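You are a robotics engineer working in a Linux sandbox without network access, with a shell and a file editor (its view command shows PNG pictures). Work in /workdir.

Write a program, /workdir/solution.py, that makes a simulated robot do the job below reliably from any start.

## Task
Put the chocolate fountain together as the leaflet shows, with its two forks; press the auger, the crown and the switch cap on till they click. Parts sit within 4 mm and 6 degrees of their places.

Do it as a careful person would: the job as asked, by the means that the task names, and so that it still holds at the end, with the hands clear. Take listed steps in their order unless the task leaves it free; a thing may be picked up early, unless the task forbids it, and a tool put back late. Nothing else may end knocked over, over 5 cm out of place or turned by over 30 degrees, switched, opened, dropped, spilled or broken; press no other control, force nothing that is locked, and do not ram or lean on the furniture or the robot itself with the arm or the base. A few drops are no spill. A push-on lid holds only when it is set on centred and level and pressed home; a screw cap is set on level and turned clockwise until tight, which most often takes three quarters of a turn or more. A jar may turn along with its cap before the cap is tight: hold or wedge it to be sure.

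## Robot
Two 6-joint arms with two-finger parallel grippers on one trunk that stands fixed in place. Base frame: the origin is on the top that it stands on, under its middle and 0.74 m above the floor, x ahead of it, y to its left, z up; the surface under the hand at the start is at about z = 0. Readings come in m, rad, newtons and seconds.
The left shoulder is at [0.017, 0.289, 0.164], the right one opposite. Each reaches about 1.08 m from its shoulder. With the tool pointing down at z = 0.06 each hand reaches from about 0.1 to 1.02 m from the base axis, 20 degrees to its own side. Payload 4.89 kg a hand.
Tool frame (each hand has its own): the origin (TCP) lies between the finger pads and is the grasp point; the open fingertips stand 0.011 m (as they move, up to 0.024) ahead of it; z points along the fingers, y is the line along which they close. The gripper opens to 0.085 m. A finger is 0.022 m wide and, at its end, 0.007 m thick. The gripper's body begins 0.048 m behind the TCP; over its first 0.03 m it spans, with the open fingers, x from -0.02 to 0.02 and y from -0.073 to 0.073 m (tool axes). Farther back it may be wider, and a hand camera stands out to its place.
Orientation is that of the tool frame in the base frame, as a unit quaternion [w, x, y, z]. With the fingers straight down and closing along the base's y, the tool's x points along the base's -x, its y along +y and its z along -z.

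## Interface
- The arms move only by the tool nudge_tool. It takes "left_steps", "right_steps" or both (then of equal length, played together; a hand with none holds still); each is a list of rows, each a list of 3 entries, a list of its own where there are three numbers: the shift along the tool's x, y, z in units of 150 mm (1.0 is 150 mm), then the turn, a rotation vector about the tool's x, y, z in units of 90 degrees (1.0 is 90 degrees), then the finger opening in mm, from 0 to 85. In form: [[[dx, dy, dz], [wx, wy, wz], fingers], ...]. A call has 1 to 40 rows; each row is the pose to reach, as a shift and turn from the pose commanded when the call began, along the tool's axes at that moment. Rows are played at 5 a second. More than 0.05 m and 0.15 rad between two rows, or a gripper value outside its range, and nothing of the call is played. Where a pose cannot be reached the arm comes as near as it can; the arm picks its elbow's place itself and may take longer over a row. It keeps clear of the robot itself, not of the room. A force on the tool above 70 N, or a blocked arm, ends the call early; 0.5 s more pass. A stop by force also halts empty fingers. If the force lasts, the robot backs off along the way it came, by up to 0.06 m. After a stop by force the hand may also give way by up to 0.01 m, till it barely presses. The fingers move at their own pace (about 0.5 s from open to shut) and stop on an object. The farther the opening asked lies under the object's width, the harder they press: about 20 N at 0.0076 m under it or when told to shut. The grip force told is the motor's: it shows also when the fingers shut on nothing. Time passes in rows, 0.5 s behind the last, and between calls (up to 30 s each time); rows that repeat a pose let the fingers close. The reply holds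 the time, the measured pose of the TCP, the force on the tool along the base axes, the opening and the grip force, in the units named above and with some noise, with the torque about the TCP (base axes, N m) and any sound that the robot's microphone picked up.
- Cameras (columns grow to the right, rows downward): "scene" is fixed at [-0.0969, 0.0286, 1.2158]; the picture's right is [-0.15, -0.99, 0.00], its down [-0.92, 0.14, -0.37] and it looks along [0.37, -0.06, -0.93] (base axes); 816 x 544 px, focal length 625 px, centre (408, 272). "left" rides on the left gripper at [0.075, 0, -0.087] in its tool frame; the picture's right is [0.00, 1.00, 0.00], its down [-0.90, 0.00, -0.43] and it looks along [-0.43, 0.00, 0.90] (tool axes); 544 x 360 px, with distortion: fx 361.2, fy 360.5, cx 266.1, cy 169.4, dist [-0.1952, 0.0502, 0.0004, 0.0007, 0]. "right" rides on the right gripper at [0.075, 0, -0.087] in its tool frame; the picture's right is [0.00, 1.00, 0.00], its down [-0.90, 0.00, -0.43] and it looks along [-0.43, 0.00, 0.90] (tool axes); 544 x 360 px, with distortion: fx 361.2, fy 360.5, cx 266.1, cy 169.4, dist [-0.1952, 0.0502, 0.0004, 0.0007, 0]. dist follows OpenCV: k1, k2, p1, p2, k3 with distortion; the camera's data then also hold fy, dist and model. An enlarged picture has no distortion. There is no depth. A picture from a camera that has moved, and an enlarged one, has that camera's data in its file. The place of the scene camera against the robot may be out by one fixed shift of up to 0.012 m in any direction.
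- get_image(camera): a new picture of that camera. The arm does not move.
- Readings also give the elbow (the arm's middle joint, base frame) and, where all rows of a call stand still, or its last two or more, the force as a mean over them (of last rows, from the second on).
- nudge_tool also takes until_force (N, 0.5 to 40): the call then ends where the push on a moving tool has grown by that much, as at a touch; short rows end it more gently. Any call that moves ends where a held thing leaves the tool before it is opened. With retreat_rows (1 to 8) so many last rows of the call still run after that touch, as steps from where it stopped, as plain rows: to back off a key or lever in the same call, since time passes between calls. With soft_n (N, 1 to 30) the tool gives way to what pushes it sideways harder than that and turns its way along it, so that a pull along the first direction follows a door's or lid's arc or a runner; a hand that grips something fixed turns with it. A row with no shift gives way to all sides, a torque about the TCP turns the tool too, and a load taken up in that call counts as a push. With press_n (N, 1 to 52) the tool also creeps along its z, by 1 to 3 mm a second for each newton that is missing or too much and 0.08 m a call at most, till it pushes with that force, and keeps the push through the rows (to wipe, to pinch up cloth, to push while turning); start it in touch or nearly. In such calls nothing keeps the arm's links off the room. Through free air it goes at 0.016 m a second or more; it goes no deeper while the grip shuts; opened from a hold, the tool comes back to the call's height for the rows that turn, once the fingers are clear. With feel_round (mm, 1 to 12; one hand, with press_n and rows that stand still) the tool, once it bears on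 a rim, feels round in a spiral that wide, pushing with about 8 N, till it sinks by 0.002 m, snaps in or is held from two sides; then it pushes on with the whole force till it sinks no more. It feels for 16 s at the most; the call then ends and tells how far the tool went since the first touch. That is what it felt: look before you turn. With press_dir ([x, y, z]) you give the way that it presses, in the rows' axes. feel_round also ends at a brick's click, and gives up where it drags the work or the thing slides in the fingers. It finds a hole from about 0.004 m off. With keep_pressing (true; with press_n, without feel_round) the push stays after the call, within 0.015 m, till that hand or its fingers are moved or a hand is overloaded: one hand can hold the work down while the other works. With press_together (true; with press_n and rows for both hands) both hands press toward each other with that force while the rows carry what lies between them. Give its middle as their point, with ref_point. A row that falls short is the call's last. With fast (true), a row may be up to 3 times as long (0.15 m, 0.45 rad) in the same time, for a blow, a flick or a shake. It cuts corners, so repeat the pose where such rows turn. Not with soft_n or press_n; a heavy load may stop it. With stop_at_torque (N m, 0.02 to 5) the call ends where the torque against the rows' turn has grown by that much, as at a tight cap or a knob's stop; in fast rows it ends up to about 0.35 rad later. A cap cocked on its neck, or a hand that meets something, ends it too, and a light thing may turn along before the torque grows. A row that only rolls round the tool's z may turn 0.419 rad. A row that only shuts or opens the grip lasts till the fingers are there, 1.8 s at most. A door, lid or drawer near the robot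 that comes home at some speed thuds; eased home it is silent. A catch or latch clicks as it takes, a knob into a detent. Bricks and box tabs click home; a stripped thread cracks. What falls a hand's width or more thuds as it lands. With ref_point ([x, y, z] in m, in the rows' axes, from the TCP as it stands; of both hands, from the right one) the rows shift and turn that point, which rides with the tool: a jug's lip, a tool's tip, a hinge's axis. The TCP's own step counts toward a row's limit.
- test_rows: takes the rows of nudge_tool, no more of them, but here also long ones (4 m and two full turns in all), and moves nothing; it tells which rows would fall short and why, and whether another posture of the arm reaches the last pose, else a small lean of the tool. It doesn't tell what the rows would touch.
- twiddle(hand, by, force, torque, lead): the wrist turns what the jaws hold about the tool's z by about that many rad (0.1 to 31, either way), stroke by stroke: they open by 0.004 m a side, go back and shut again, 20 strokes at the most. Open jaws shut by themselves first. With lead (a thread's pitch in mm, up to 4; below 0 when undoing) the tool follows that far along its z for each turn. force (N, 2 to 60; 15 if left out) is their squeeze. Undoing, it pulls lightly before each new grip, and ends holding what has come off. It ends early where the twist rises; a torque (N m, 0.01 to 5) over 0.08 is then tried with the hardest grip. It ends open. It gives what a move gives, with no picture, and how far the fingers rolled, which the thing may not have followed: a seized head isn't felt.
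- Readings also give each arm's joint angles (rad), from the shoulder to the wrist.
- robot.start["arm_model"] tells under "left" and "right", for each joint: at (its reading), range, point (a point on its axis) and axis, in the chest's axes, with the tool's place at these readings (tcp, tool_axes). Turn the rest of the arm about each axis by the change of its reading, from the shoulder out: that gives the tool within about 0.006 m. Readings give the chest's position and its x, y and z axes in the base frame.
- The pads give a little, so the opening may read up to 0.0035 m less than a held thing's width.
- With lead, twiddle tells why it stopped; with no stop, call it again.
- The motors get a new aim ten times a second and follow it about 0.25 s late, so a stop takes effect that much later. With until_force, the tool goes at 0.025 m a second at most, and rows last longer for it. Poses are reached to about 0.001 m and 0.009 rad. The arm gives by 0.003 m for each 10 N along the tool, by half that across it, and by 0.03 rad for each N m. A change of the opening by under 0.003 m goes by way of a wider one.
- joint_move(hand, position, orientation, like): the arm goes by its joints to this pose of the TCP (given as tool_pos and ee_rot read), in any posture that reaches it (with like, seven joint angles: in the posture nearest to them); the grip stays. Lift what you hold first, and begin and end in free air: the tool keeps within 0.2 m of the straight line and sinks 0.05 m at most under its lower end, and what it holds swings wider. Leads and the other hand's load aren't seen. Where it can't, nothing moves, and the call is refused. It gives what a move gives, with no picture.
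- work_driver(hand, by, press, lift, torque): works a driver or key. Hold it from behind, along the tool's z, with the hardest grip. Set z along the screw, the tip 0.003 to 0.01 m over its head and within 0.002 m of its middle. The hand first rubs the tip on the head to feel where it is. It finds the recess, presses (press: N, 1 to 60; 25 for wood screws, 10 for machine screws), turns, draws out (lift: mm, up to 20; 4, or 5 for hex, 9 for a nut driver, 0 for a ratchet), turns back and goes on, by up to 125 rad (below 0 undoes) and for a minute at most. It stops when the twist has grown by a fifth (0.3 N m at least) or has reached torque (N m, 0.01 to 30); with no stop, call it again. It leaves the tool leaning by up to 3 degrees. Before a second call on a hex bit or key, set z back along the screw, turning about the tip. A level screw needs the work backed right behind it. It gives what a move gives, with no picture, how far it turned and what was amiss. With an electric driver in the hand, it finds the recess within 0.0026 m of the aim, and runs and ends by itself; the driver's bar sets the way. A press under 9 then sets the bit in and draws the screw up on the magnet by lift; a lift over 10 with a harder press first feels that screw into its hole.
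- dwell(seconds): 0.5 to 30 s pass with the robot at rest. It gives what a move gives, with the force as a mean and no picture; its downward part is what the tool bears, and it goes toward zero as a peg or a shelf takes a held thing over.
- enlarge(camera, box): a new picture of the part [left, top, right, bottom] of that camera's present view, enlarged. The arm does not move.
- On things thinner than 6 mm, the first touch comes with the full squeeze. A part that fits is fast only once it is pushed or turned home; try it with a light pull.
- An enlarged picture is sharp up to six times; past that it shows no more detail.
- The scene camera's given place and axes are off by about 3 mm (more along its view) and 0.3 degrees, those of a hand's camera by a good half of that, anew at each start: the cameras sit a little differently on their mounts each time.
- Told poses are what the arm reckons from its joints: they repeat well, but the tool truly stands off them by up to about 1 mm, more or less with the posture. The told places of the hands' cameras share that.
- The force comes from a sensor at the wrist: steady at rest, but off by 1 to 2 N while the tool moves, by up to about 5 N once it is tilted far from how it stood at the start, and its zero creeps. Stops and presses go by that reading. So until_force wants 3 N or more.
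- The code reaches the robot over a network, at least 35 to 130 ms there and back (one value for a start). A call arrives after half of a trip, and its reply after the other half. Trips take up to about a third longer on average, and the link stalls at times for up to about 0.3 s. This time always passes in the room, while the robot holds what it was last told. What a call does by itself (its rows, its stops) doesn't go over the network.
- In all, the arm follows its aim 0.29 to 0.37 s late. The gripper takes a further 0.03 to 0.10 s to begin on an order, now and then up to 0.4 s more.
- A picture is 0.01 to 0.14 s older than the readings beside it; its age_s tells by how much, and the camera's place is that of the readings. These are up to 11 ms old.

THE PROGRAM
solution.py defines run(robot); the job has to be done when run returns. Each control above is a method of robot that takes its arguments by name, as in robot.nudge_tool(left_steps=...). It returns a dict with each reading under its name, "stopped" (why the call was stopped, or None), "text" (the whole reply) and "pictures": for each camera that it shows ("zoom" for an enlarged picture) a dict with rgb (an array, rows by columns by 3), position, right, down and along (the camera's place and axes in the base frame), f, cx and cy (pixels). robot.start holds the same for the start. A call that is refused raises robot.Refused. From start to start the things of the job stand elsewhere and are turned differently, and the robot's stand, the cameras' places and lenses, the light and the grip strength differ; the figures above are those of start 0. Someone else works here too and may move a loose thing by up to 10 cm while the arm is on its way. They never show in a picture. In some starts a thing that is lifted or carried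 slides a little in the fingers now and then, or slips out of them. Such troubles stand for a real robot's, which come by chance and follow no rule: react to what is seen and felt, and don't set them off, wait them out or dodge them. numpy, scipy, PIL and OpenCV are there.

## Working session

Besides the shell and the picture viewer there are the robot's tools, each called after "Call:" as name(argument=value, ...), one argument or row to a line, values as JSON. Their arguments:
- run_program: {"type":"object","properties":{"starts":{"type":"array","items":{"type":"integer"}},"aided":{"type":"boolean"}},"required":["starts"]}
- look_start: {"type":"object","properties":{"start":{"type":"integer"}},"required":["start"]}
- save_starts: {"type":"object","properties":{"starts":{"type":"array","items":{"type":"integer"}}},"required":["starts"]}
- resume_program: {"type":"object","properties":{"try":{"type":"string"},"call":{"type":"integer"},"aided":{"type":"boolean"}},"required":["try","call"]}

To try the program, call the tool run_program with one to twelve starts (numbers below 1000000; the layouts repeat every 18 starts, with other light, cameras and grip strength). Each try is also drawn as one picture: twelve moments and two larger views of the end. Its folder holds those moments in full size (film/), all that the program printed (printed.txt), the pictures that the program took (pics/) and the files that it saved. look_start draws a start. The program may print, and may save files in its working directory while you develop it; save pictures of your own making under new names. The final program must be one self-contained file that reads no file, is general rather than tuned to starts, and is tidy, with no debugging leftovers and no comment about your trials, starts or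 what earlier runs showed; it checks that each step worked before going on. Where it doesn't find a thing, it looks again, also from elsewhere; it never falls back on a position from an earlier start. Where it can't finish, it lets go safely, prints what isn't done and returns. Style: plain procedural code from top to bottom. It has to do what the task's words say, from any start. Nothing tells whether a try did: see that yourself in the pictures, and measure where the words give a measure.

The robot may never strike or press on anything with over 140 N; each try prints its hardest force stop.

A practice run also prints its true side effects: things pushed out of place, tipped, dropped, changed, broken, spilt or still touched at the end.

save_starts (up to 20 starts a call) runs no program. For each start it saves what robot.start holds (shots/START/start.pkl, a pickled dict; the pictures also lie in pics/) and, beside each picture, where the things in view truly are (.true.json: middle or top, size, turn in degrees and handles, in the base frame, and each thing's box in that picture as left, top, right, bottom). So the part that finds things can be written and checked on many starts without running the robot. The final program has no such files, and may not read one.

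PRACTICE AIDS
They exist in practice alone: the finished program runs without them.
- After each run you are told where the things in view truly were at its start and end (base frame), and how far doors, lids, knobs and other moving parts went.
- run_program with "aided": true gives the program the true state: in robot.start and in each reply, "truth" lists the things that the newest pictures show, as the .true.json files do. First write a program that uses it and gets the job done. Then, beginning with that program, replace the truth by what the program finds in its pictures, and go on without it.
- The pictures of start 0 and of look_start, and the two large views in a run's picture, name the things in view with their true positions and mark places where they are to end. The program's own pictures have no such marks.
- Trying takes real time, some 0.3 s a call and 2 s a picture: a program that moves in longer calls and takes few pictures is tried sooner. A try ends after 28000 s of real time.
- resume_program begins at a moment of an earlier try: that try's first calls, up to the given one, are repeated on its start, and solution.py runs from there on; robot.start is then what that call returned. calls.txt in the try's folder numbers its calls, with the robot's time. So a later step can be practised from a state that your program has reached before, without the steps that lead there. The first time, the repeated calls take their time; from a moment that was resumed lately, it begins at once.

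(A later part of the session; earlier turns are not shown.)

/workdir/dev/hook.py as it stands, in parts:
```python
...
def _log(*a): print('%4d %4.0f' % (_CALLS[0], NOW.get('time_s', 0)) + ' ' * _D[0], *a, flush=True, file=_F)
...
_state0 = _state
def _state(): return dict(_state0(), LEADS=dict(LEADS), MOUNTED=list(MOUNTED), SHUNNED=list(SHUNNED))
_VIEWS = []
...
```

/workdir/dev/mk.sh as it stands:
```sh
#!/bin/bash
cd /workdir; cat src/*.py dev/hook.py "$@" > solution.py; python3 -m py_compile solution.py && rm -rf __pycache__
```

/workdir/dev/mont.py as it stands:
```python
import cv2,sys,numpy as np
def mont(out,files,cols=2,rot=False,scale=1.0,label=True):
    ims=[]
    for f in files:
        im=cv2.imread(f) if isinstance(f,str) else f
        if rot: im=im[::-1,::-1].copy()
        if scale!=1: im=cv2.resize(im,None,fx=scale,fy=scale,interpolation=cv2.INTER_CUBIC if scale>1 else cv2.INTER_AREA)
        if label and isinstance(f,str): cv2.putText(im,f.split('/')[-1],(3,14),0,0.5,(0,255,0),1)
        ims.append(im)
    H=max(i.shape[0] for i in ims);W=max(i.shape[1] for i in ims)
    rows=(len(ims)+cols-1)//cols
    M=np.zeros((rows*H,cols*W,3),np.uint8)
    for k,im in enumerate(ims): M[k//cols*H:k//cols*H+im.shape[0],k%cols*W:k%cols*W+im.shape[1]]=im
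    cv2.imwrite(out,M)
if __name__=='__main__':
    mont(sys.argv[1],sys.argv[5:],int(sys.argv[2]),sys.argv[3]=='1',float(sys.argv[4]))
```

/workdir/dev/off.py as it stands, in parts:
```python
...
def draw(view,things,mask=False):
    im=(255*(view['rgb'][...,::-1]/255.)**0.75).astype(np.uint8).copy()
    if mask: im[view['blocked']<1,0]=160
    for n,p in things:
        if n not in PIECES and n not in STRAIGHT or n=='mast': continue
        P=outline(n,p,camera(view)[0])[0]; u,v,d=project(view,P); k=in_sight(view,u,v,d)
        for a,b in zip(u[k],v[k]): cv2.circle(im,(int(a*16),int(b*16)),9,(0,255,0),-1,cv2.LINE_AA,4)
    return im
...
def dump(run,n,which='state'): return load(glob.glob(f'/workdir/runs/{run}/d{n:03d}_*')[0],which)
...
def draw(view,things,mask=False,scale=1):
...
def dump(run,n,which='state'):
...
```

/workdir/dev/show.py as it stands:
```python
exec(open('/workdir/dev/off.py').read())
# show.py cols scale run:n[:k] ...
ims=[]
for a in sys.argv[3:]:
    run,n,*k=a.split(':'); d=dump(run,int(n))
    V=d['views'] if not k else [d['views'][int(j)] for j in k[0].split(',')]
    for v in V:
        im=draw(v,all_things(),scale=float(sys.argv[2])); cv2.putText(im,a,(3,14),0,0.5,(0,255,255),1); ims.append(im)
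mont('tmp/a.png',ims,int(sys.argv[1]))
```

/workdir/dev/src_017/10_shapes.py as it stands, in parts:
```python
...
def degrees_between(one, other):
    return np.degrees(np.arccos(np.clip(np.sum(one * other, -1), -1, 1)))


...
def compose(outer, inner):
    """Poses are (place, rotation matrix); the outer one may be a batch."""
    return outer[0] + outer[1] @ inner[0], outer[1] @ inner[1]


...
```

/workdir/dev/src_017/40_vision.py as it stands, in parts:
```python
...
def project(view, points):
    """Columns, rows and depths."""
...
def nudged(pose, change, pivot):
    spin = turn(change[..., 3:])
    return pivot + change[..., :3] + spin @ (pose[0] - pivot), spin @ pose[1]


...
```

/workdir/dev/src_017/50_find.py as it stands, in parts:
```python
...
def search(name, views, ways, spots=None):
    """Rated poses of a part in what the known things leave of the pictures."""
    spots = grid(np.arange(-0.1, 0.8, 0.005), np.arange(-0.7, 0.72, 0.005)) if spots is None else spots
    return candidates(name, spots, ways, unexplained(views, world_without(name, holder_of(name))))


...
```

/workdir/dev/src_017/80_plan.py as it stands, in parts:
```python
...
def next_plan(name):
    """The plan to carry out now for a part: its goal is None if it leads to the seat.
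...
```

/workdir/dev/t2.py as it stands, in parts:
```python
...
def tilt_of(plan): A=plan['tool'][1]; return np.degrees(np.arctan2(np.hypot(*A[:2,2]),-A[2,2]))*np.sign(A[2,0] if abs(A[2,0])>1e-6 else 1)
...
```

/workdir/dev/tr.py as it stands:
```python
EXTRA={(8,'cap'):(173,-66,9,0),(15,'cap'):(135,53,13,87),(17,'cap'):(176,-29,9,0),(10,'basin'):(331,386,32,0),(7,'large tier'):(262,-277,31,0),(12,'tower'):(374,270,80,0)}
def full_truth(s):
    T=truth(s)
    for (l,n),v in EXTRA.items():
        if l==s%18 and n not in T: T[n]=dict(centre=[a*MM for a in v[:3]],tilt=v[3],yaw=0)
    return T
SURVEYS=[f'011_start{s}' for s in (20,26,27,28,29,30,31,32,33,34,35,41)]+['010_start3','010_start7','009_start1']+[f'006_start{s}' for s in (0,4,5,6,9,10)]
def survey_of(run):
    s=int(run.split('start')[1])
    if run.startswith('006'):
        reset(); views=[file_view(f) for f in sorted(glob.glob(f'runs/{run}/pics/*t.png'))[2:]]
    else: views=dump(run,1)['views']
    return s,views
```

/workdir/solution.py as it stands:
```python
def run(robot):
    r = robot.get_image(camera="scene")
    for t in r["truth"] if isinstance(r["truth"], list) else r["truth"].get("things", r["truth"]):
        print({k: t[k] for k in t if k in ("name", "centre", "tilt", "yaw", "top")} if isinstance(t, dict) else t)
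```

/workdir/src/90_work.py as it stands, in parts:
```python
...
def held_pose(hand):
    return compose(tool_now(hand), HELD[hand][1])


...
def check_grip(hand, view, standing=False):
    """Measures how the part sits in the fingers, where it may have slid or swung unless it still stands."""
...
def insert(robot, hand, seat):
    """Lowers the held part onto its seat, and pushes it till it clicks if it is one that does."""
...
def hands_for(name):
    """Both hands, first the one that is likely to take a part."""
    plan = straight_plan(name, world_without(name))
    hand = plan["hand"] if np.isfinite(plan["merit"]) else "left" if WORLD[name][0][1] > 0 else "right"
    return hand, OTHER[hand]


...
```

```bash
cd /workdir && export OMP_NUM_THREADS=1 OPENBLAS_NUM_THREADS=1 && sed -i 's/SHUNNED=list(SHUNNED))/SHUNNED=list(SHUNNED), NO_WAY={k: list(v) for k, v in NO_WAY.items()})/' dev/hook.py && cat > dev/doubt.py <<'EOF'


_seen = seen_seated
_DOUBTED = set()
def seen_seated(robot, hand, name):
    r = _seen(robot, hand, name)
    if name not in _DOUBTED:
        _DOUBTED.add(name); _log('DOUBT', name); return False
    return r
EOF
cat > tmp/q1.py <<'EOF'
import sys; sys.path.insert(0,'/workdir/dev')
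exec(open('/workdir/dev/t2.py').read().split("if __name__")[0])
dump('017_start95',31,'before')
print('hands_for',hands_for('tower'))
for k in range(3):
    t=time.time(); plan=next_plan('tower'); print('%.0fs'%(time.time()-t), plan['hand'],plan['merit'],plan['width'],tilt_of(plan),plan['goal'][0])
    tool=compose(WORLD['tower'],plan['tool']); SHUNNED.append(tool); NO_WAY[plan['hand']].append(tool[0]); print('hands_for',hands_for('tower'))
EOF
python3 tmp/q1.py; dev/mk.sh dev/doubt.py
```

```text
hands_for ('right', 'left')
36s right -0.8450365948235538 0.0345 99.99999999966222 [ 0.6057 -0.3193  0.026 ]
hands_for ('right', 'left')
36s left -1.5664903078614056 0.0395 120.00000000026118 [ 0.2673 -0.2236  0.041 ]
hands_for ('right', 'left')
37s right -1.684939988079678 0.0395 89.99999999965172 [ 0.6057 -0.3193  0.026 ]
hands_for ('right', 'left')
```

Call:
run_program(
  starts=[108,113,115],
)

```text
start 108: the program ran to its end; ended at 821 s after 492 calls; force stops 0; side effects: none; picture: runs/019_start108/film.png
truly, at the start (base frame, m): fountain basin middle [0.246, 0.383, 0.032], turned 72.0 degrees; fountain tower middle [0.451, 0.316, 0.08], turned -111.0 degrees; large tier middle [0.138, -0.181, 0.03], turned -101.0 degrees; middle tier middle [0.419, 0.172, 0.031], turned -87.0 degrees; small tier middle [0.304, -0.35, 0.026], turned 58.0 degrees; dipping fork middle [0.329, -0.23, 0.075], turned -90.0 degrees; dipping fork middle [0.379, -0.29, 0.075], turned -90.0 degrees; auger middle [0.418, -0.205, 0.078], turned -90.0 degrees; fountain crown middle [0.15, 0.016, 0.027], turned -169.0 degrees; switch cap middle [0.307, -0.176, 0.024], turned -10.0 degrees; fountain leaflet middle [0.597, 0.048, 0.133], turned -89.0 degrees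; fountain base middle [0.283, 0.04, 0.056], turned -90.0 degrees; walnut board middle [0.303, 0.04, 0.033], turned -90.0 degrees
truly, at the end (base frame, m): fountain basin middle [0.283, 0.04, 0.09], turned 131.0 degrees; large tier middle [0.283, 0.041, 0.123], turned -101.0 degrees; middle tier middle [0.283, 0.041, 0.153], turned -87.0 degrees; small tier middle [0.283, 0.041, 0.181], turned 61.0 degrees; dipping fork middle [0.26, -0.068, 0.089], turned -90.0 degrees; dipping fork middle [0.306, -0.068, 0.089], turned -90.0 degrees; auger middle [0.283, 0.04, 0.148], turned -90.0 degrees; fountain crown middle [0.283, 0.041, 0.211], turned 93.0 degrees; switch cap middle [0.283, 0.146, 0.04], turned -10.0 degrees
The fountain is put together.

start 113: the program ran to its end; ended at 983 s after 557 calls; force stops 0; side effects: none; picture: runs/019_start113/film.png
truly, at the start (base frame, m): fountain basin middle [0.25, 0.357, 0.032], turned -120.0 degrees; fountain tower middle [-0.002, 0.176, 0.02], turned -91.0 degrees; large tier middle [0.123, 0.051, 0.027], turned -102.0 degrees; middle tier middle [0.502, 0.327, 0.024], turned -87.0 degrees; small tier middle [0.268, -0.298, 0.031], turned -90.0 degrees; dipping fork middle [0.329, -0.23, 0.075], turned -90.0 degrees; dipping fork middle [0.379, -0.29, 0.075], turned -90.0 degrees; auger middle [0.418, -0.205, 0.078], turned -90.0 degrees; fountain crown middle [0.443, -0.009, 0.027], turned 142.0 degrees; switch cap middle [0.414, 0.144, 0.024], turned 113.0 degrees; fountain leaflet middle [0.597, 0.023, 0.133], turned -91.0 degrees; fountain base middle [0.283, 0.04, 0.056], turned -90.0 degrees; walnut board middle [0.303, 0.04, 0.033], turned -90.0 degrees
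truly, at the end (base frame, m): fountain basin middle [0.283, 0.039, 0.09], turned -74.0 degrees; fountain tower middle [0.283, 0.039, 0.142], turned -134.0 degrees; large tier middle [0.282, 0.039, 0.123], turned -109.0 degrees; middle tier middle [0.283, 0.039, 0.153], turned -137.0 degrees; small tier middle [0.282, 0.04, 0.181], turned -88.0 degrees; dipping fork middle [0.259, -0.068, 0.089], turned -91.0 degrees; dipping fork middle [0.308, -0.068, 0.089], turned -90.0 degrees; auger middle [0.283, 0.04, 0.148], turned -92.0 degrees; fountain crown middle [0.283, 0.039, 0.211], turned 142.0 degrees; switch cap middle [0.283, 0.146, 0.04], turned 113.0 degrees
The fountain is put together.

start 115: the program ran to its end; ended at 1186 s after 847 calls; force stops 0; side effects: cf fork green on the floor; picture: runs/019_start115/film.png
truly, at the start (base frame, m): fountain basin middle [0.232, 0.316, 0.032], turned 10.0 degrees; fountain tower middle [0.423, 0.34, 0.08], turned -109.0 degrees; large tier middle [0.262, -0.277, 0.031], turned -15.0 degrees; middle tier middle [0.451, 0.21, 0.031], turned -90.0 degrees; small tier middle [0.477, -0.044, 0.031], turned -149.0 degrees; dipping fork middle [0.379, -0.23, 0.075], turned -90.0 degrees; dipping fork middle [0.429, -0.29, 0.075], turned -90.0 degrees; auger middle [0.468, -0.205, 0.078], turned -90.0 degrees; fountain crown middle [0.21, 0.044, 0.027], turned -94.0 degrees; switch cap middle [0.212, -0.019, 0.024], turned -159.0 degrees; fountain leaflet middle [0.64, 0.04, 0.133], turned -90.0 degrees; fountain base middle [0.333, 0.04, 0.056], turned -90.0 degrees; walnut board middle [0.353, 0.04, 0.033], turned -90.0 degrees
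truly, at the end (base frame, m): fountain basin middle [0.333, 0.039, 0.09], turned 12.0 degrees; fountain tower middle [0.333, 0.04, 0.142], turned -113.0 degrees; large tier middle [0.333, 0.039, 0.123], turned -115.0 degrees; middle tier middle [0.332, 0.04, 0.153], turned -89.0 degrees; small tier middle [0.333, 0.039, 0.181], turned -149.0 degrees; dipping fork middle [-0.192, -0.014, -0.734], turned 135.0 degrees; dipping fork middle [0.429, -0.29, 0.075], turned -90.0 degrees; auger middle [0.333, 0.04, 0.148], turned -90.0 degrees; fountain crown middle [0.333, 0.04, 0.211], turned -94.0 degrees; switch cap middle [0.333, 0.146, 0.04], turned -159.0 degrees
Not put on: green fork, yellow fork
```

```bash
cd /workdir && grep -n "DOUBT\|examine\|press_home\|put_on" runs/019_start108/log.txt | cut -c1-170 | grep -A2 DOUBT | grep -v "^--" | grep -v DOUBT | head -40; echo; sed -n '/===== crown/,$p' runs/019_start115/log.txt | cut -c1-230 | head -40; grep -c "travel  FAILED" runs/019_start113/log.txt
```

```text
17: 108  196  examine #11 right cap True mid [282.7 145.6  38.8] t0.8: r0.70 q0.84 t1 
20: 112  207  press_home  PRESS cap True 
32: 143  254  examine #19 right basin True mid [282.8  39.7  90.2] t0.3: r0.71 q0.83 t0 
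33: 143  254 put_on  ===== basin True (5s)
44: 180  309  examine #27 right auger True mid [282.8  39.6 148. ] t0.1: r0.63 q0.77 t0 
47: 184  321  press_home  PRESS auger True 
60: 220  390  examine #35 left tower True mid [282.2  40.7 141.6] t0.1: r0.54 q0.67 t0 
61: 220  390 put_on  ===== tower True (6s)
72: 256  452  examine #43 left large tier True mid [282.7  40.4 123.8] t0.5: r0.36 q0.63 t1 
73: 256  452 put_on  ===== large tier True (6s)
84: 292  513  examine #51 right middle tier True mid [283.   40.8 153.5] t0.4: r0.34 q0.65 t0 
85: 292  513 put_on  ===== middle tier True (6s)
102: 337  581  examine #59 right small tier True mid [283.5  40.4 184.2] t0.7: r0.35 q0.39 t1 
103: 337  581 put_on  ===== small tier True (6s)
118: 410  680  examine #70 left crown True mid [282.6  40.4 210.4] t0.4: r0.68 q0.74 t0 
121: 416  694  press_home  PRESS crown True 
133: 453  756  examine #78 right green fork True mid [260.  -68.2  88.9] t1.5: r0.53 q0.77 t1 
134: 453  756 put_on  ===== green fork True (7s)
145: 490  818  examine #86 right yellow fork True mid [305.8 -68.9  88.6] t0.1: r0.54 q0.73 t0, r0.10 q0.27 t3 
146: 490  818 put_on  ===== yellow fork True (6s)

 348  590 put_on  ===== crown True (5s)
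 356  602  examine #68 left green fork True mid [ 379.1 -230.3   74.7] t1.6: r0.47 q0.75 t2, r0.47 q0.75 t2, r0.49 q0.74 t2 
 356  602  next_plan #69 green fork: green fork left 3.4 tilt -0 goal None 
 363  615   check_grip #70 True grip [ -0.1  -0.9 120. ] ty0.3 tx0.2 green fork q0.69 d[-0.8 -0.5 -0. ] | green fork q0.60 d[-0.2  0.2  0. ] 
 364  617  take #71 green fork True open 11.9/12.0 F39 green fork q0.67 d[ 0.7 -1.1  0. ] | green fork q0.69 d[-0.8 -0.5 -0. ] | green fork q0.60 d[-0.2  0.2  0. ] 
 367  620  check_grip #72 True grip [ -0.8   0.  120. ] ty0.6 tx-0.1 green fork q0.67 d[1.2 0.1 0.1] | green fork q0.68 d[ 0.6 -0.1 -0.2] | green fork q0.62 d[-0.1  0.6 -0.2] 
 367  620  seat_seen #73 seat [309.2 -69.2  28. ] t0.0 off [ 0.6 -1.   0. ] sleeve q0.64 d[ 0.6 -1.   0.1] | sleeve q0.64 d[-0.  -0.1 -0.1] 
 372  632   bear_down  4N left 0.8 at [ 0.2 -0.4] F [1.2 0.4 1.1] stop [] 
 372  632  insert  True off [ 0.8 -0.8  0.8] 
 375  635  seen_seated #74 green fork True green fork q0.79 d[-0.9  0.9 -0.1] 
 375  635  DOUBT green fork
 381  644  examine #75 left green fork True mid [310.7 -74.2  88.9] t4.7: r0.50 q0.59 t5 
 381  644  next_plan #76 green fork: green fork left 3.4 tilt -0 goal None 
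 388  657   check_grip #77 True grip [  0.8   1.7 119.1] ty-0.0 tx-0.9 green fork q0.69 d[ 0.5  2.  -0.1] | green fork q0.60 d[ 0.  -0.1  0. ] 
 389  660  take #78 green fork True open 11.9/12.0 F39 green fork q0.65 d[0.4 0.3 0. ] | green fork q0.69 d[ 0.5  2.  -0.1] | green fork q0.60 d[ 0.  -0.1  0. ] 
 392  661  check_grip #79 True grip [  2.1   0.9 119.4] ty-0.7 tx-0.6 green fork q0.70 d[-1.4  0.5 -0.2] | green fork q0.66 d[-0.1  0.6 -0.1] | green fork q0.56 d[-0.7  0.5 -0.1] 
 392  661  seat_seen #80 seat [308.7 -69.2  28. ] t0.0 off [ 0.1 -1.   0. ] sleeve q0.65 d[ 0.1 -1.   0.1] | sleeve q0.65 d[-0. -0. -0.] 
 397  668   bear_down  4N left 50.9 at [-0.1 -0.1] F [ 0.3 -0.3  0.8] stop [] 
 399  670    bear_down  4N left 50.9 at [ 0.  -0.2] F [ 1.  -0.4  0.7] stop [] 
 402  673    bear_down  4N left 50.9 at [ 0.1 -0.2] F [ 1.1 -0.1  1.3] stop [] 
 405  677    bear_down  4N left 50.9 at [ 0.2 -0.5] F [1.  0.7 2.2] stop [] 
 408  680    bear_down  4N left 50.9 at [-0.1  0.3] F [0.3 0.5 1.3] stop [] 
 411  684    bear_down  4N left 50.8 at [ 0.4 -0.2] F [-0.3 -0.2  1.5] stop [] 
 414  687    bear_down  4N left 51.0 at [ 0.3 -0.1] F [0.4 0.5 1.5] stop [] 
 417  691    bear_down  4N left 51.0 at [-0.5 -0.3] F [ 0.9 -0.2  1.4] stop [] 
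 420  694    bear_down  4N left 50.8 at [-0.6 -0.1] F [0.5 0.5 1.2] stop [] 
 423  698    bear_down  4N left 50.9 at [0.9 0. ] F [0.6 0.2 1. ] stop [] 
 426  701    bear_down  4N left 50.8 at [ 0.  -0.7] F [0.9 0.3 1.2] stop [] 
 429  705    bear_down  4N left 50.8 at [-0.2  0.3] F [0.6 1.1 1.7] stop [] 
 432  708    bear_down  4N left 51.0 at [-0.1 -0.7] F [0.4 0.7 1.8] stop [] 
 435  712    bear_down  4N left 51.0 at [-0.2 -0.2] F [ 0.2 -0.3  2. ] stop [] 
 438  715    bear_down  4N left 50.8 at [-0.   0.1] F [ 0.4 -0.1  1.3] stop [] 
 441  718    bear_down  4N left 51.1 at [0.7 0.6] F [0.5 0.4 1.4] stop [] 
 444  722    bear_down  4N left 50.7 at [-0.  -0.9] F [ 0.4 -0.5  0.8] stop [] 
 447  726    bear_down  4N left 51.1 at [0.2 0.2] F [0.5 0.6 1.3] stop [] 
 450  729    bear_down  4N left 50.8 at [-0.2 -0.2] F [0.7 0.7 1.8] stop [] 
 453  733    bear_down  4N left 50.7 at [0.4 0.5] F [0.2 0.4 1.3] stop [] 
 456  736    bear_down  4N left 50.7 at [-0.5 -1.1] F [0.8 0.3 1.4] stop [] 
 459  740    bear_down  4N left 51.1 at [ 0.3 -0.2] F [0.2 0.3 1.8] stop [] 
 462  744    bear_down  4N left 50.5 at [ 0.4 -0. ] F [0.2 0.7 1.5] stop [] 
14
```

View /workdir/runs/019_start115/film.png

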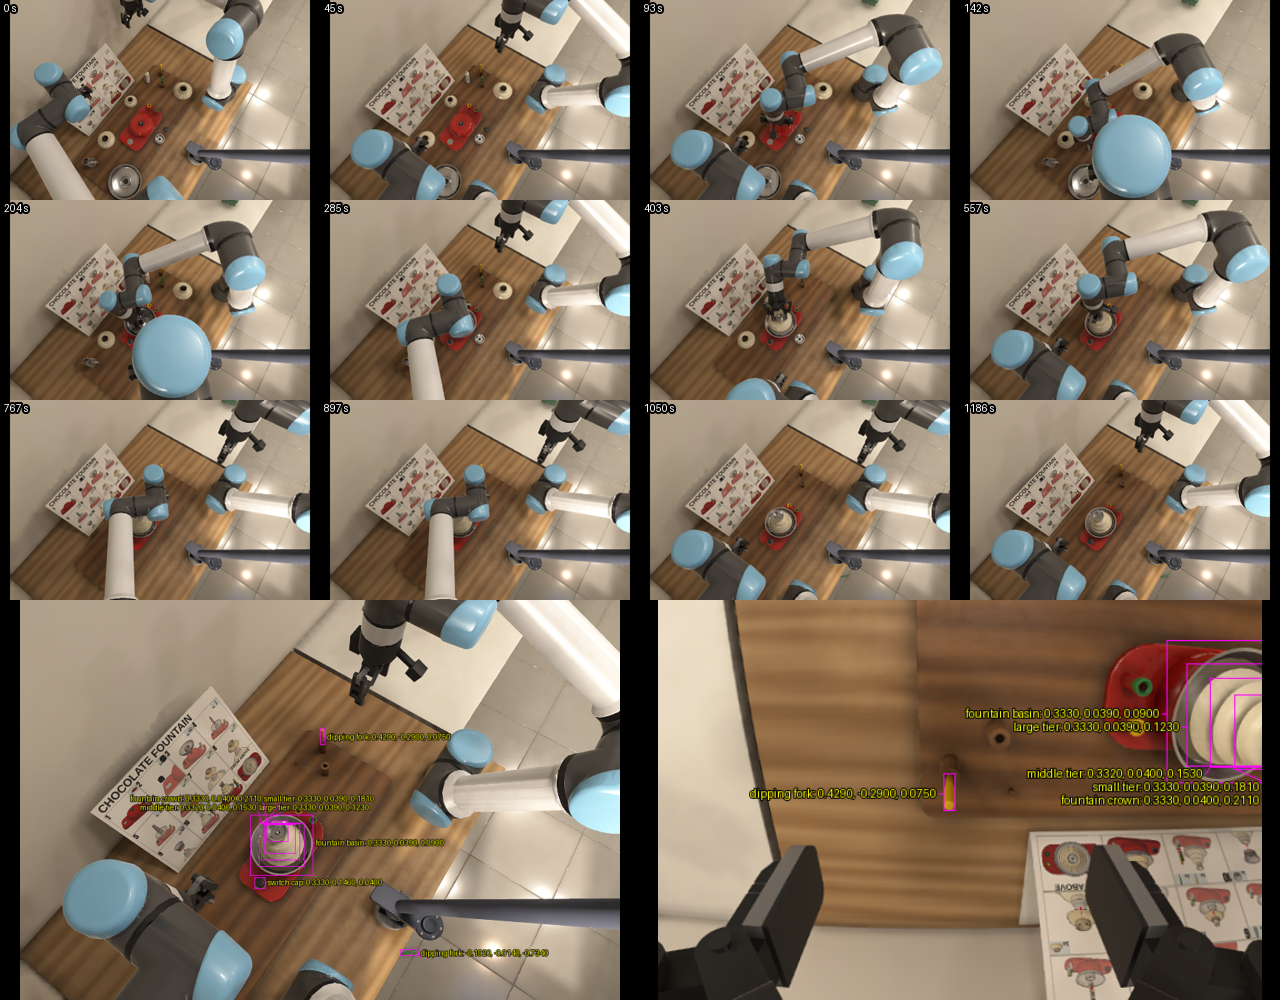

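```bash
cd /workdir && export OMP_NUM_THREADS=1 OPENBLAS_NUM_THREADS=1 && sed -n '/===== crown/,$p' runs/019_start115/log.txt | cut -c1-230 | sed -n '41,200p' | grep -v "    bear_down  4N left 5[01]" | head -50; python3 dev/show.py 3 1 019_start115:74 019_start115:75 019_start115:77 019_start115:79 019_start115:81
```

```text
 489  775   poke_round  from 50.9 to 50.9 by None free [0.8 0.4 0. ] 
 489  775  insert  False off [ 2.5  2.4 50.7] 
 493  778  check_grip #81 True grip [  2.8   0.  119.5] ty-1.0 tx-0.2 green fork q0.73 d[-1.1 -0.1 -0.1] | green fork q0.69 d[ 0.3  0.  -0.2] | green fork q0.52 d[-0.6  0.3  0.1] 
 493  778  seat_seen #82 seat [308.8 -69.1  28. ] t0.0 off [ 0.1 -0.9  0. ] sleeve q0.66 d[ 0.1 -0.9  0.1] | sleeve q0.66 d[ 0. -0. -0.] 
 498  785   bear_down  4N left 50.7 at [0.5 0.5] F [ 1.1 -0.2  1.9] stop [] 
 590  892   poke_round  from 50.7 to 50.7 by None free [ 0.5 -0.1  0. ] 
 590  892  insert  False off [-2.5  1.7 50.9] 
 594  896  check_grip #83 True grip [  3.5   0.  119.1] ty-1.4 tx-0.2 green fork q0.72 d[-0.5  0.6  0.4] | green fork q0.67 d[-0.3  0.8 -0.1] | green fork q0.64 d[-1.1  1.8  0.1] 
 594  896  seat_seen #84 seat [308.7 -69.3  28. ] t0.0 off [ 0.1 -1.1  0. ] sleeve q0.62 d[ 0.1 -1.1  0.1] | sleeve q0.62 d[-0.   0.1 -0.1] 
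 599  902   bear_down  4N left 50.9 at [ 0.2 -0.2] F [ 0.6 -0.2  0.9] stop [] 
 688 1010    bear_down  4N left 10.8 at [ 0.  -0.3] F [0.1 0.1 1.7] stop [] 
 688 1010   poke_round  from 50.9 to 10.8 by [-2.8  1.3  0. ] free [0.6 0.5 0. ] 
 690 1012    bear_down  4N left 10.8 at [ 0.  -0.2] F [0.5 0.7 1.4] stop [] 
 693 1016    bear_down  4N left 11.0 at [-0.1 -0.5] F [ 0.4 -0.1  1.4] stop [] 
 696 1019    bear_down  4N left 11.0 at [1.  0.1] F [0.8 0.8 1.3] stop [] 
 699 1022    bear_down  4N left 11.0 at [-0.3 -0.1] F [1.3 0.1 1.7] stop [] 
 702 1026    bear_down  4N left 11.1 at [-0.3 -0. ] F [1.3 0.2 1.4] stop [] 
 705 1030    bear_down  4N left 3.0 at [-0.7  0.2] F [-0.1  0.8  1. ] stop [] 
 705 1030   poke_round  from 10.8 to 3.0 by [-1.6  1.2  0. ] free [0.6 0.5 0. ] 
 705 1030  insert  True off [-5.4  3.5  3. ] 
 707 1032  > {} [304.  -66.8 199.8] F [1.1 0.6 1. ] o25.7 heard: thud
 708 1034  seen_seated #85 green fork False green fork q0.12 d[ 0.6 -0.1 -0. ] 
 738 1065  survey #86  
 738 1065  find_parts  yellow fork [429, -291, 75] t0 0.54 
 744 1075  examine #87 left green fork False mid [303.5 -66.1  90.7] t0.4: r0.04 q0.22 t3 
 757 1095  look_round #88 green fork [] 
 787 1125  survey #89  
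 787 1125  find_parts  yellow fork [429, -291, 75] t0 0.55 
 817 1156  survey #90  
 817 1156  find_parts  yellow fork [429, -291, 75] t0 0.52 
 847 1186  survey #91  
 847 1186  find_parts  yellow fork [430, -292, 75] t0 0.48 
 847 1186 put_on  ===== green fork False (15s)
 847 1186 cpu 89 s
```

View /workdir/tmp/a.png

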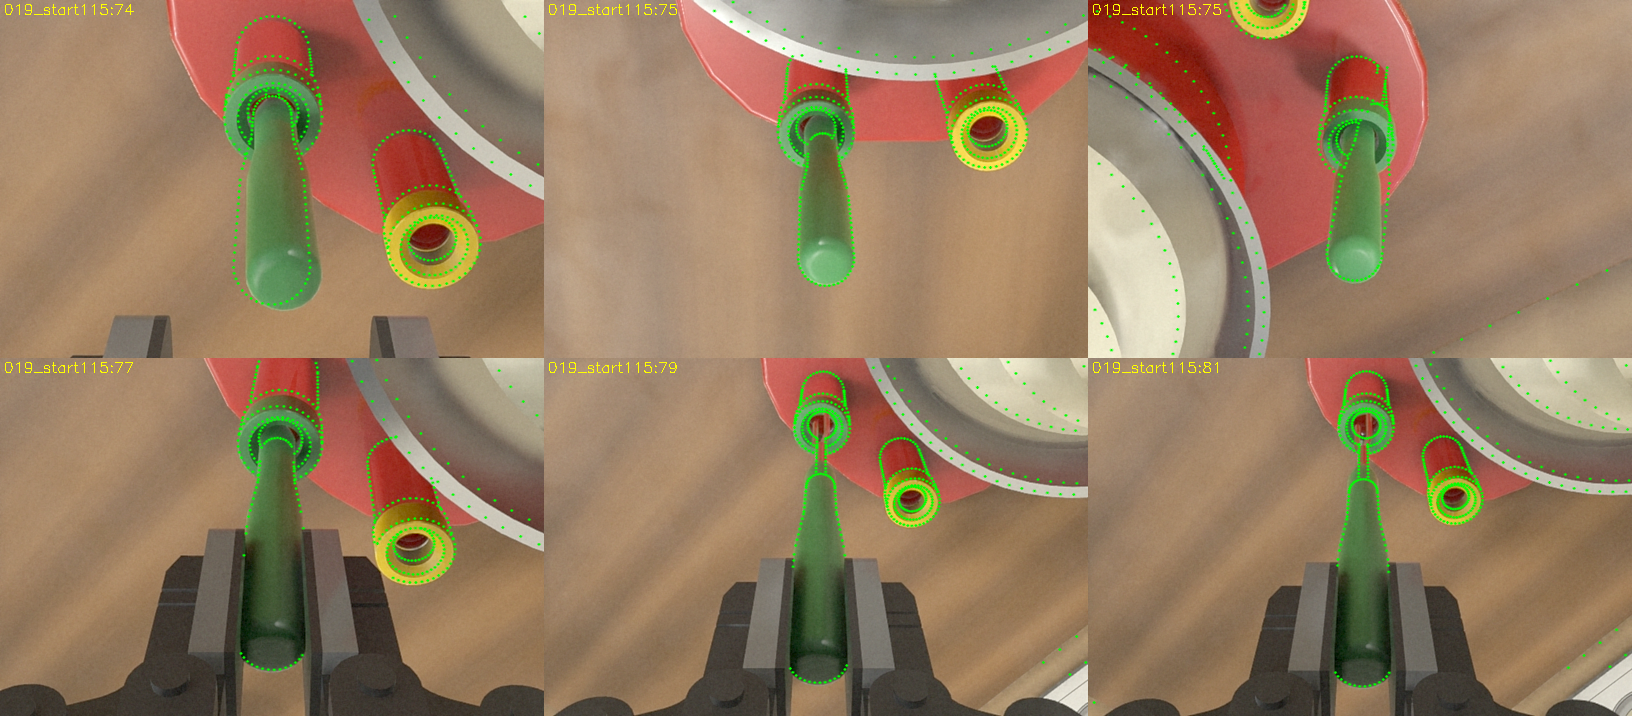

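```bash
cd /workdir && export OMP_NUM_THREADS=1 OPENBLAS_NUM_THREADS=1 && cat > tmp/q4.py <<'EOF'
import sys; sys.path.insert(0,'/workdir/dev')
exec(open('/workdir/dev/off.py').read())
ims=[]
for run,n in (('019_start115',72),('019_start115',79),('019_start115',83),('019_start108',int(sys.argv[1])),('019_start108',int(sys.argv[2]))):
    d=dump(run,n); v=d['views'][0]; h=v['hand']; name=HELD[h][0]; p=held_pose(h)
    u,w,_=project(v,p[0]+np.array([[0,0,0.0],[0,0,.06]])@p[1].T)
    cu=int(u[0]); cw=int(w[0])
    raw=(255*(v['rgb'][...,::-1]/255.)**0.6).astype(np.uint8)
    a=cv2.resize(raw,None,fx=5,fy=5,interpolation=cv2.INTER_CUBIC); b=draw(v,{name:p},scale=5)
    y0=max(cw-45,0)*5
    ims.append(np.vstack([x[y0:y0+600,(cu-32)*5:(cu+32)*5] for x in (a,b)]))
cv2.imwrite('tmp/a.png',np.hstack(ims))
EOF
grep -n "check_grip.*fork" runs/019_start108/log.txt | cut -c1-100; python3 tmp/q4.py 75 83
```

```text
125: 433  724   check_grip #73 True grip [  1.2  -0.8 120.3] ty-0.1 tx0.1 green fork q0.67 d[-1. -0.
127: 437  729  check_grip #75 True grip [  0.6  -0.9 119.7] ty0.2 tx-0.1 green fork q0.68 d[ 0.3 -0.
137: 470  785   check_grip #81 True grip [  0.5  -0.4 119.3] ty0.0 tx-0.1 yellow fork q0.75 d[-0.4 -
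139: 474  791  check_grip #83 True grip [ -0.7  -0.2 119.5] ty0.6 tx-0.4 yellow fork q0.63 d[ 0.9 -0
```

View /workdir/tmp/a.png

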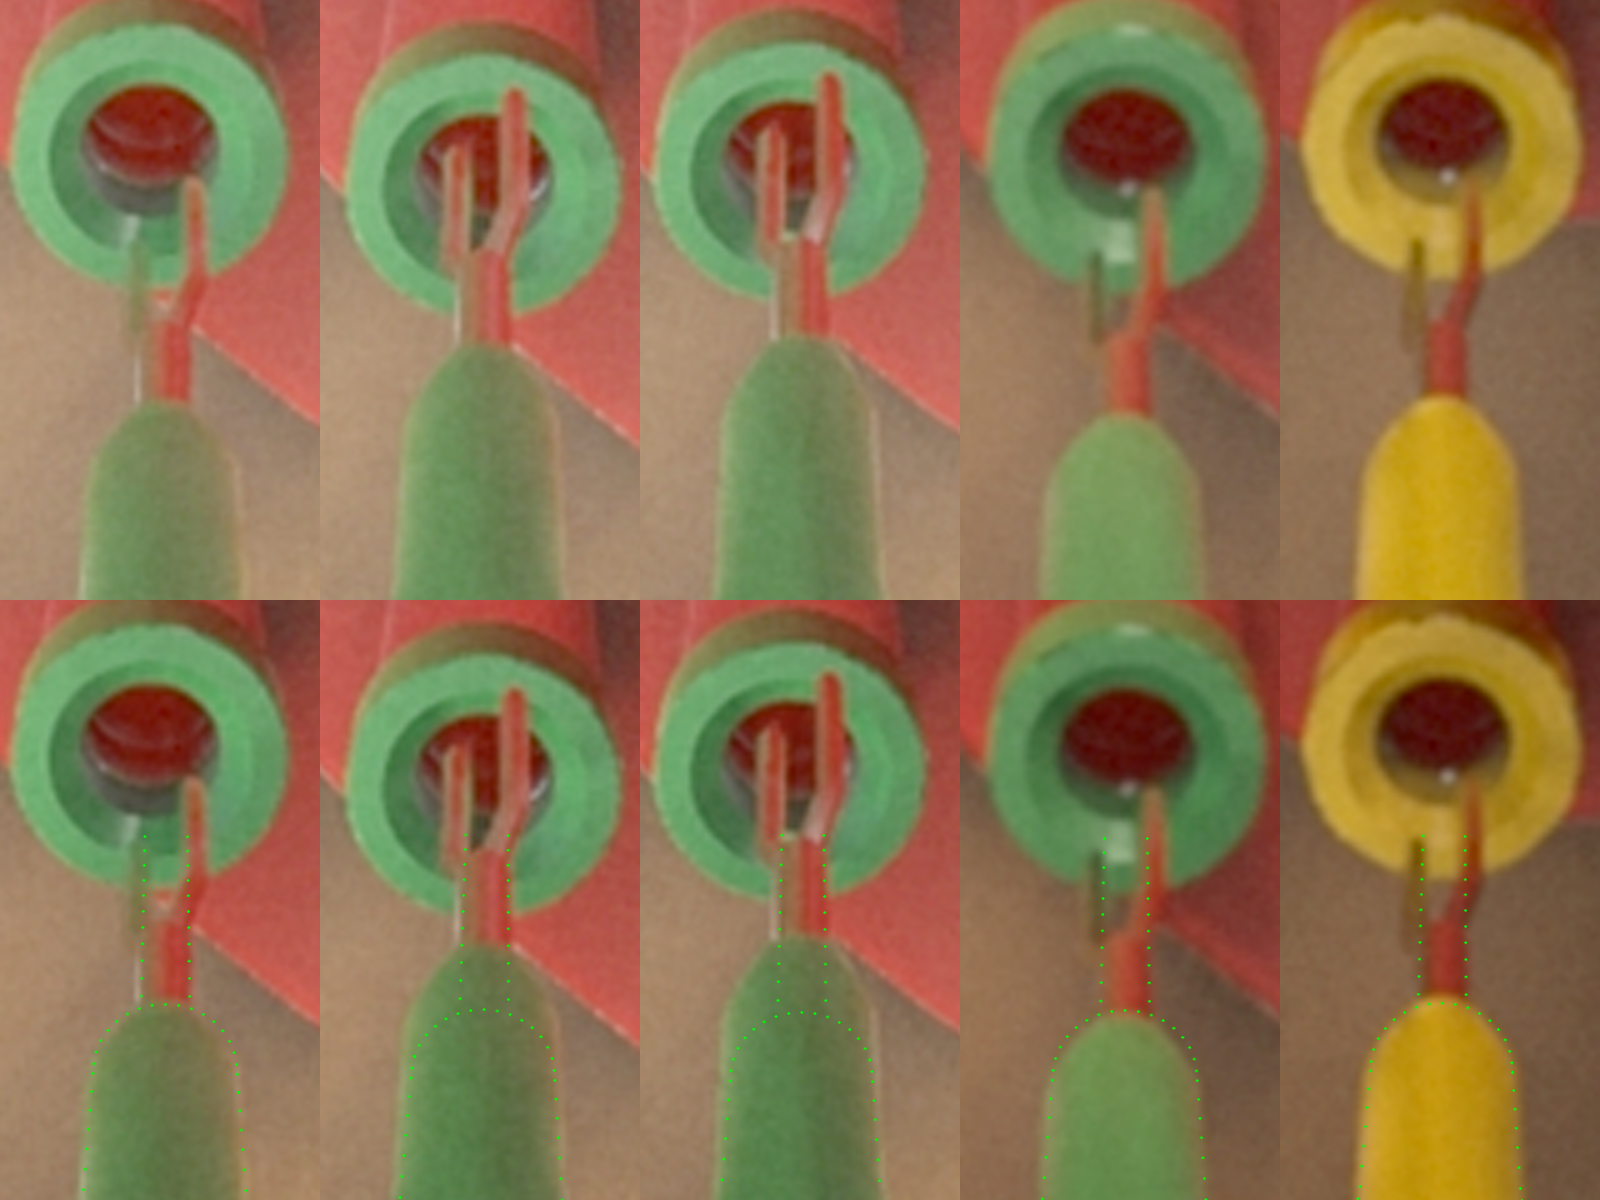

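```bash
cd /workdir && export OMP_NUM_THREADS=1 OPENBLAS_NUM_THREADS=1 && cat dev/prof.py | head -40; cat > dev/griptest.py <<'EOF'
import sys; sys.path.insert(0,'/workdir/dev')
exec(open('/workdir/dev/off.py').read())
import re,collections
def cases(pattern,names):
    for log in sorted(glob.glob(f'/workdir/runs/{pattern}/log.txt')):
        L=open(log).read().split('\n'); run=log.split('/')[-2]
        for a,b in zip(L,L[1:]):
            m=re.search(r'check_grip #(\d+) True.*? tx\S+ (.*?) q',a)
            if m and 'seat_seen' in b and any(n in m.group(2) for n in names): yield run,int(m.group(1)),m.group(2)
def trial(run,n,rng,count,size=1):
    d=dump(run,n); v=d['views'][0]; h=v['hand']; name,grip=HELD[h]; out=[]
    check_grip(h,v); grip=HELD[h][1]
    for k in range(count):
        ch=np.r_[rng.uniform(-2,2)*MM*size,0,rng.uniform(-3,3)*MM*size,0,np.radians(rng.uniform(-8,8)*size),0]
        HELD[h]=name,nudged(grip,ch,np.array([0,0,0.014]))
        ok=check_grip(h,v); e=(HELD[h][1][0]-grip[0])*1000
        out.append((np.hypot(*e[:2]),abs(e[2]),degrees_between(HELD[h][1][1][:,2],grip[1][:,2]),ok))
    return out
if __name__=='__main__':
    R=collections.defaultdict(list); rng=np.random.default_rng(0)
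    for run,n,name in cases(sys.argv[1],sys.argv[3:] or ['']):
        R[name]+=trial(run,n,rng,int(sys.argv[2]))
    for n,r in R.items():
        r=np.array(r); print('%-12s n%d xy med %.1f p90 %.1f >2.5: %.2f | z p90 %.1f >3: %.2f | ang p90 %.1f | ok %.2f'%(n,len(r),np.median(r[:,0]),np.percentile(r[:,0],90),(r[:,0]>2.5).mean(),np.percentile(r[:,1],90),(r[:,1]>3).mean(),np.percentile(r[:,2],90),r[:,3].mean()))
EOF
time python3 dev/griptest.py '017_start*' 4
```

```text
exec(open('/workdir/dev/off.py').read())
import collections
CAL=pickle.load(open('/workdir/tmp/cal.pkl','rb'))
def recal(run):
    B=CAL[run,'left'][1]; B0=B[0]*[1,1,0]+BOARD_TOP*UP
    for h in SIDE: MOUNT[h]=CAL[run,h][0]; BIAS[h]=B0-CAL[run,h][1][0]
piece=sys.argv[1].replace('_',' '); cases=[]
for f in sorted(glob.glob('/workdir/runs/01[46]*/d*_examine_*'+sys.argv[1]+'*')+glob.glob('/workdir/runs/016*/d*_check_grip_*')):
    run=f.split('/')[-2]; d=load(f)
    name=d['args'][0] if 'examine' in f else HELD[d['args'][0]][0]
    if PIECES[name][0][0]!=piece or name not in all_things(): continue
    recal(run); pose,q=fit(name,all_things()[name],d['views'],slack(MM,1))
    if q>0.3: cases.append((run,name,pose,d['views'],d['state']))
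    if len(cases)>44: break
def score():
    s=[]
    for run,name,pose,V,st in cases:
        for k in ('WORLD','HELD','NOW'): globals()[k].clear(); globals()[k].update(st[k])
        recal(run); s.append(fit(name,pose,V,slack(MM,1))[1])
    return np.mean(s)
P=PROFILES[piece]; best=score(); print(piece,len(cases),'start %.3f'%best)
groups=[]
for c in (0,1):
    for v in np.unique(P[:,c].round(5)):
        if v>0: groups.append((c,np.flatnonzero(abs(P[:,c]-v)<1e-5)))
for step in (0.5,0.25):
  for c,idx in groups:
    for sgn in (1,-1):
        moved=0
        while moved<3:
            P[idx,c]+=sgn*step*MM; s=score()
            if s>best+0.002: best=s; moved+=1
            else: P[idx,c]-=sgn*step*MM; break
        if moved: break
print('end %.3f'%best,[tuple((p[:2]/MM).round(2).tolist()) for p in P])
cap          n48 xy med 0.9 p90 1.9 >2.5: 0.04 | z p90 2.1 >3: 0.06 | ang p90 8.5 | ok 1.00
basin        n48 xy med 0.0 p90 0.1 >2.5: 0.00 | z p90 0.2 >3: 0.00 | ang p90 1.1 | ok 1.00
auger        n48 xy med 1.4 p90 10.9 >2.5: 0.33 | z p90 7.1 >3: 0.27 | ang p90 4.7 | ok 1.00
tower        n44 xy med 0.1 p90 0.8 >2.5: 0.00 | z p90 1.1 >3: 0.00 | ang p90 1.1 | ok 1.00
large tier   n44 xy med 0.0 p90 0.1 >2.5: 0.00 | z p90 0.4 >3: 0.00 | ang p90 0.4 | ok 1.00
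middle tier  n48 xy med 0.0 p90 0.1 >2.5: 0.00 | z p90 0.2 >3: 0.00 | ang p90 0.6 | ok 1.00
small tier   n44 xy med 0.1 p90 0.2 >2.5: 0.00 | z p90 0.3 >3: 0.00 | ang p90 0.6 | ok 1.00
crown        n44 xy med 0.3 p90 1.0 >2.5: 0.02 | z p90 1.4 >3: 0.00 | ang p90 3.2 | ok 1.00
green fork   n48 xy med 0.6 p90 6.0 >2.5: 0.25 | z p90 2.2 >3: 0.02 | ang p90 3.6 | ok 1.00
yellow fork  n44 xy med 0.6 p90 5.8 >2.5: 0.18 | z p90 3.2 >3: 0.16 | ang p90 3.1 | ok 1.00
real	0m49.989s
user	0m49.451s
sys	0m0.456s
```

```bash
cd /workdir && cat > tmp/q5.py <<'EOF'
import glob,re,numpy as np
n=0
for log in sorted(glob.glob('/workdir/runs/01[2-9]_*/log.txt')):
    L=open(log).read().split('\n'); last=None; pokes=0
    for l in L:
        m=re.search(r'check_grip #(\d+) (\w+) grip \[(.*?)\] ty(\S+) tx(\S+) (.*?) q',l)
        if m:
            g=np.array([float(x) for x in m.group(3).split()]+[float(m.group(4)),float(m.group(5))])
            if l.count('|')==2 and last is not None:
                d=g-last; n+=1
                if np.abs(d[:3]).max()>2.2 or np.abs(d[3:]).max()>2: print(log.split('/')[-2],m.group(1),m.group(6),d.round(1),re.findall(r' q([\d.]+)',l))
            last=g
        m=re.search(r'bear_down  \d+N left (\S+)',l)
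        if m: left=float(m.group(1)); pokes+=1
        if ' insert ' in l:
            if pokes>4 or abs(left)>2.2: print('      INS',log.split('/')[-2],name,'pokes',pokes,'left',left)
            pokes=0
        if 'set_down' in l: pokes=0
        m=re.search(r'take #\d+ (.*?) (True|False)',l)
        if m: name=m.group(1)
print(n)
EOF
python3 tmp/q5.py
```

```text
      INS 012_start21 basin pokes 1 left 3.1
      INS 012_start21 tower pokes 9 left 0.3
012_start21 36 large tier [-5.8  0.4  6.  -1.  -0.2] ['0.23', '0.72', '0.70']
      INS 012_start25 cap pokes 7 left -1.0
013_start24 41 tower [ 2.8 -0.2  3.1 -0.3  0.3] ['0.34', '0.47', '0.26']
      INS 013_start24 tower pokes 9 left 0.7
013_start45 29 tower [-0.4  0.2  9.5  0.4  0. ] ['0.34', '0.64', '0.64']
      INS 013_start46 tower pokes 6 left 0.8
      INS 013_start46 large tier pokes 11 left 0.4
013_start48 20 basin [-10.1   0.2  -4.3  45.4   0.1] ['0.17', '0.25', '0.61']
      INS 013_start49 crown pokes 5 left -6.0
      INS 013_start51 cap pokes 18 left -0.6
013_start51 41 large tier [-4.1  1.2  4.7  0.  -0.6] ['0.61', '0.65', '0.69']
      INS 014_start59 middle tier pokes 7 left 1.1
014_start66 13 cap [-3.2 -0.1  1.3  2.6  0.1] ['0.73', '0.88', '0.59']
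      INS 014_start66 middle tier pokes 1 left 3.2
014_start67 64 small tier [-0.9  0.5 -2.1 -3.9  0.1] ['0.23', '0.58', '0.59']
      INS 014_start67 crown pokes 5 left -0.2
014_start69 8 cap [-5.7 -0.6  7.1  2.   0. ] ['0.57', '0.77', '0.68']
014_start69 63 middle tier [-0.7  0.   0.  -3.5  0. ] ['0.51', '0.68', '0.67']
      INS 014_start77 cap pokes 6 left -0.7
      INS 015_start55 tower pokes 1 left 4.2
      INS 015_start62 middle tier pokes 10 left 1.2
      INS 016_start80 cap pokes 2 left -2.5
      INS 016_start80 tower pokes 11 left -0.1
      INS 016_start82 tower pokes 7 left 1.8
      INS 016_start84 cap pokes 2 left -2.8
      INS 016_start85 cap pokes 3 left -5.2
      INS 016_start87 cap pokes 25 left 0.0
      INS 016_start89 cap pokes 8 left -0.3
      INS 017_start104 tower pokes 1 left 3.6
017_start93 43 middle tier [-2.6  0.9  4.7 -0.4 -1.5] ['0.62', '0.51', '0.50']
      INS 019_start108 small tier pokes 6 left 2.1
      INS 019_start113 basin pokes 2 left 3.7
019_start113 35 tower [-2.  -0.5  4.8 -3.6 -0.1] ['0.49', '0.60', '0.60']
019_start113 49 large tier [ 0.4  0.1  6.7 -7.1  0.1] ['0.21', '0.75', '0.75']
      INS 019_start115 green fork pokes 32 left 50.7
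      INS 019_start115 green fork pokes 32 left 50.9
      INS 019_start115 green fork pokes 37 left 3.0
574
```

```bash
cd /workdir && export OMP_NUM_THREADS=1 OPENBLAS_NUM_THREADS=1 && for f in runs/01[2-46-9]_*/log.txt; do grep -B6 EMPTY $f | grep -o "take #[0-9]* [a-z]* [a-zA-Z]*" | tail -1 | awk '{print $3}'; done | sort | uniq -c; for s in 92 93 94 97 99 104; do grep "check_grip.*auger" runs/017_start$s/log.txt | tail -1 | awk -v s=$s '{print "017_start"s":"substr($4,2)}'; done | xargs python3 dev/show.py 3 1
```

```text
      2 auger
      3 basin
      1 crown
      1 green
      1 large
      1 middle
      1 small
      1 tower
```

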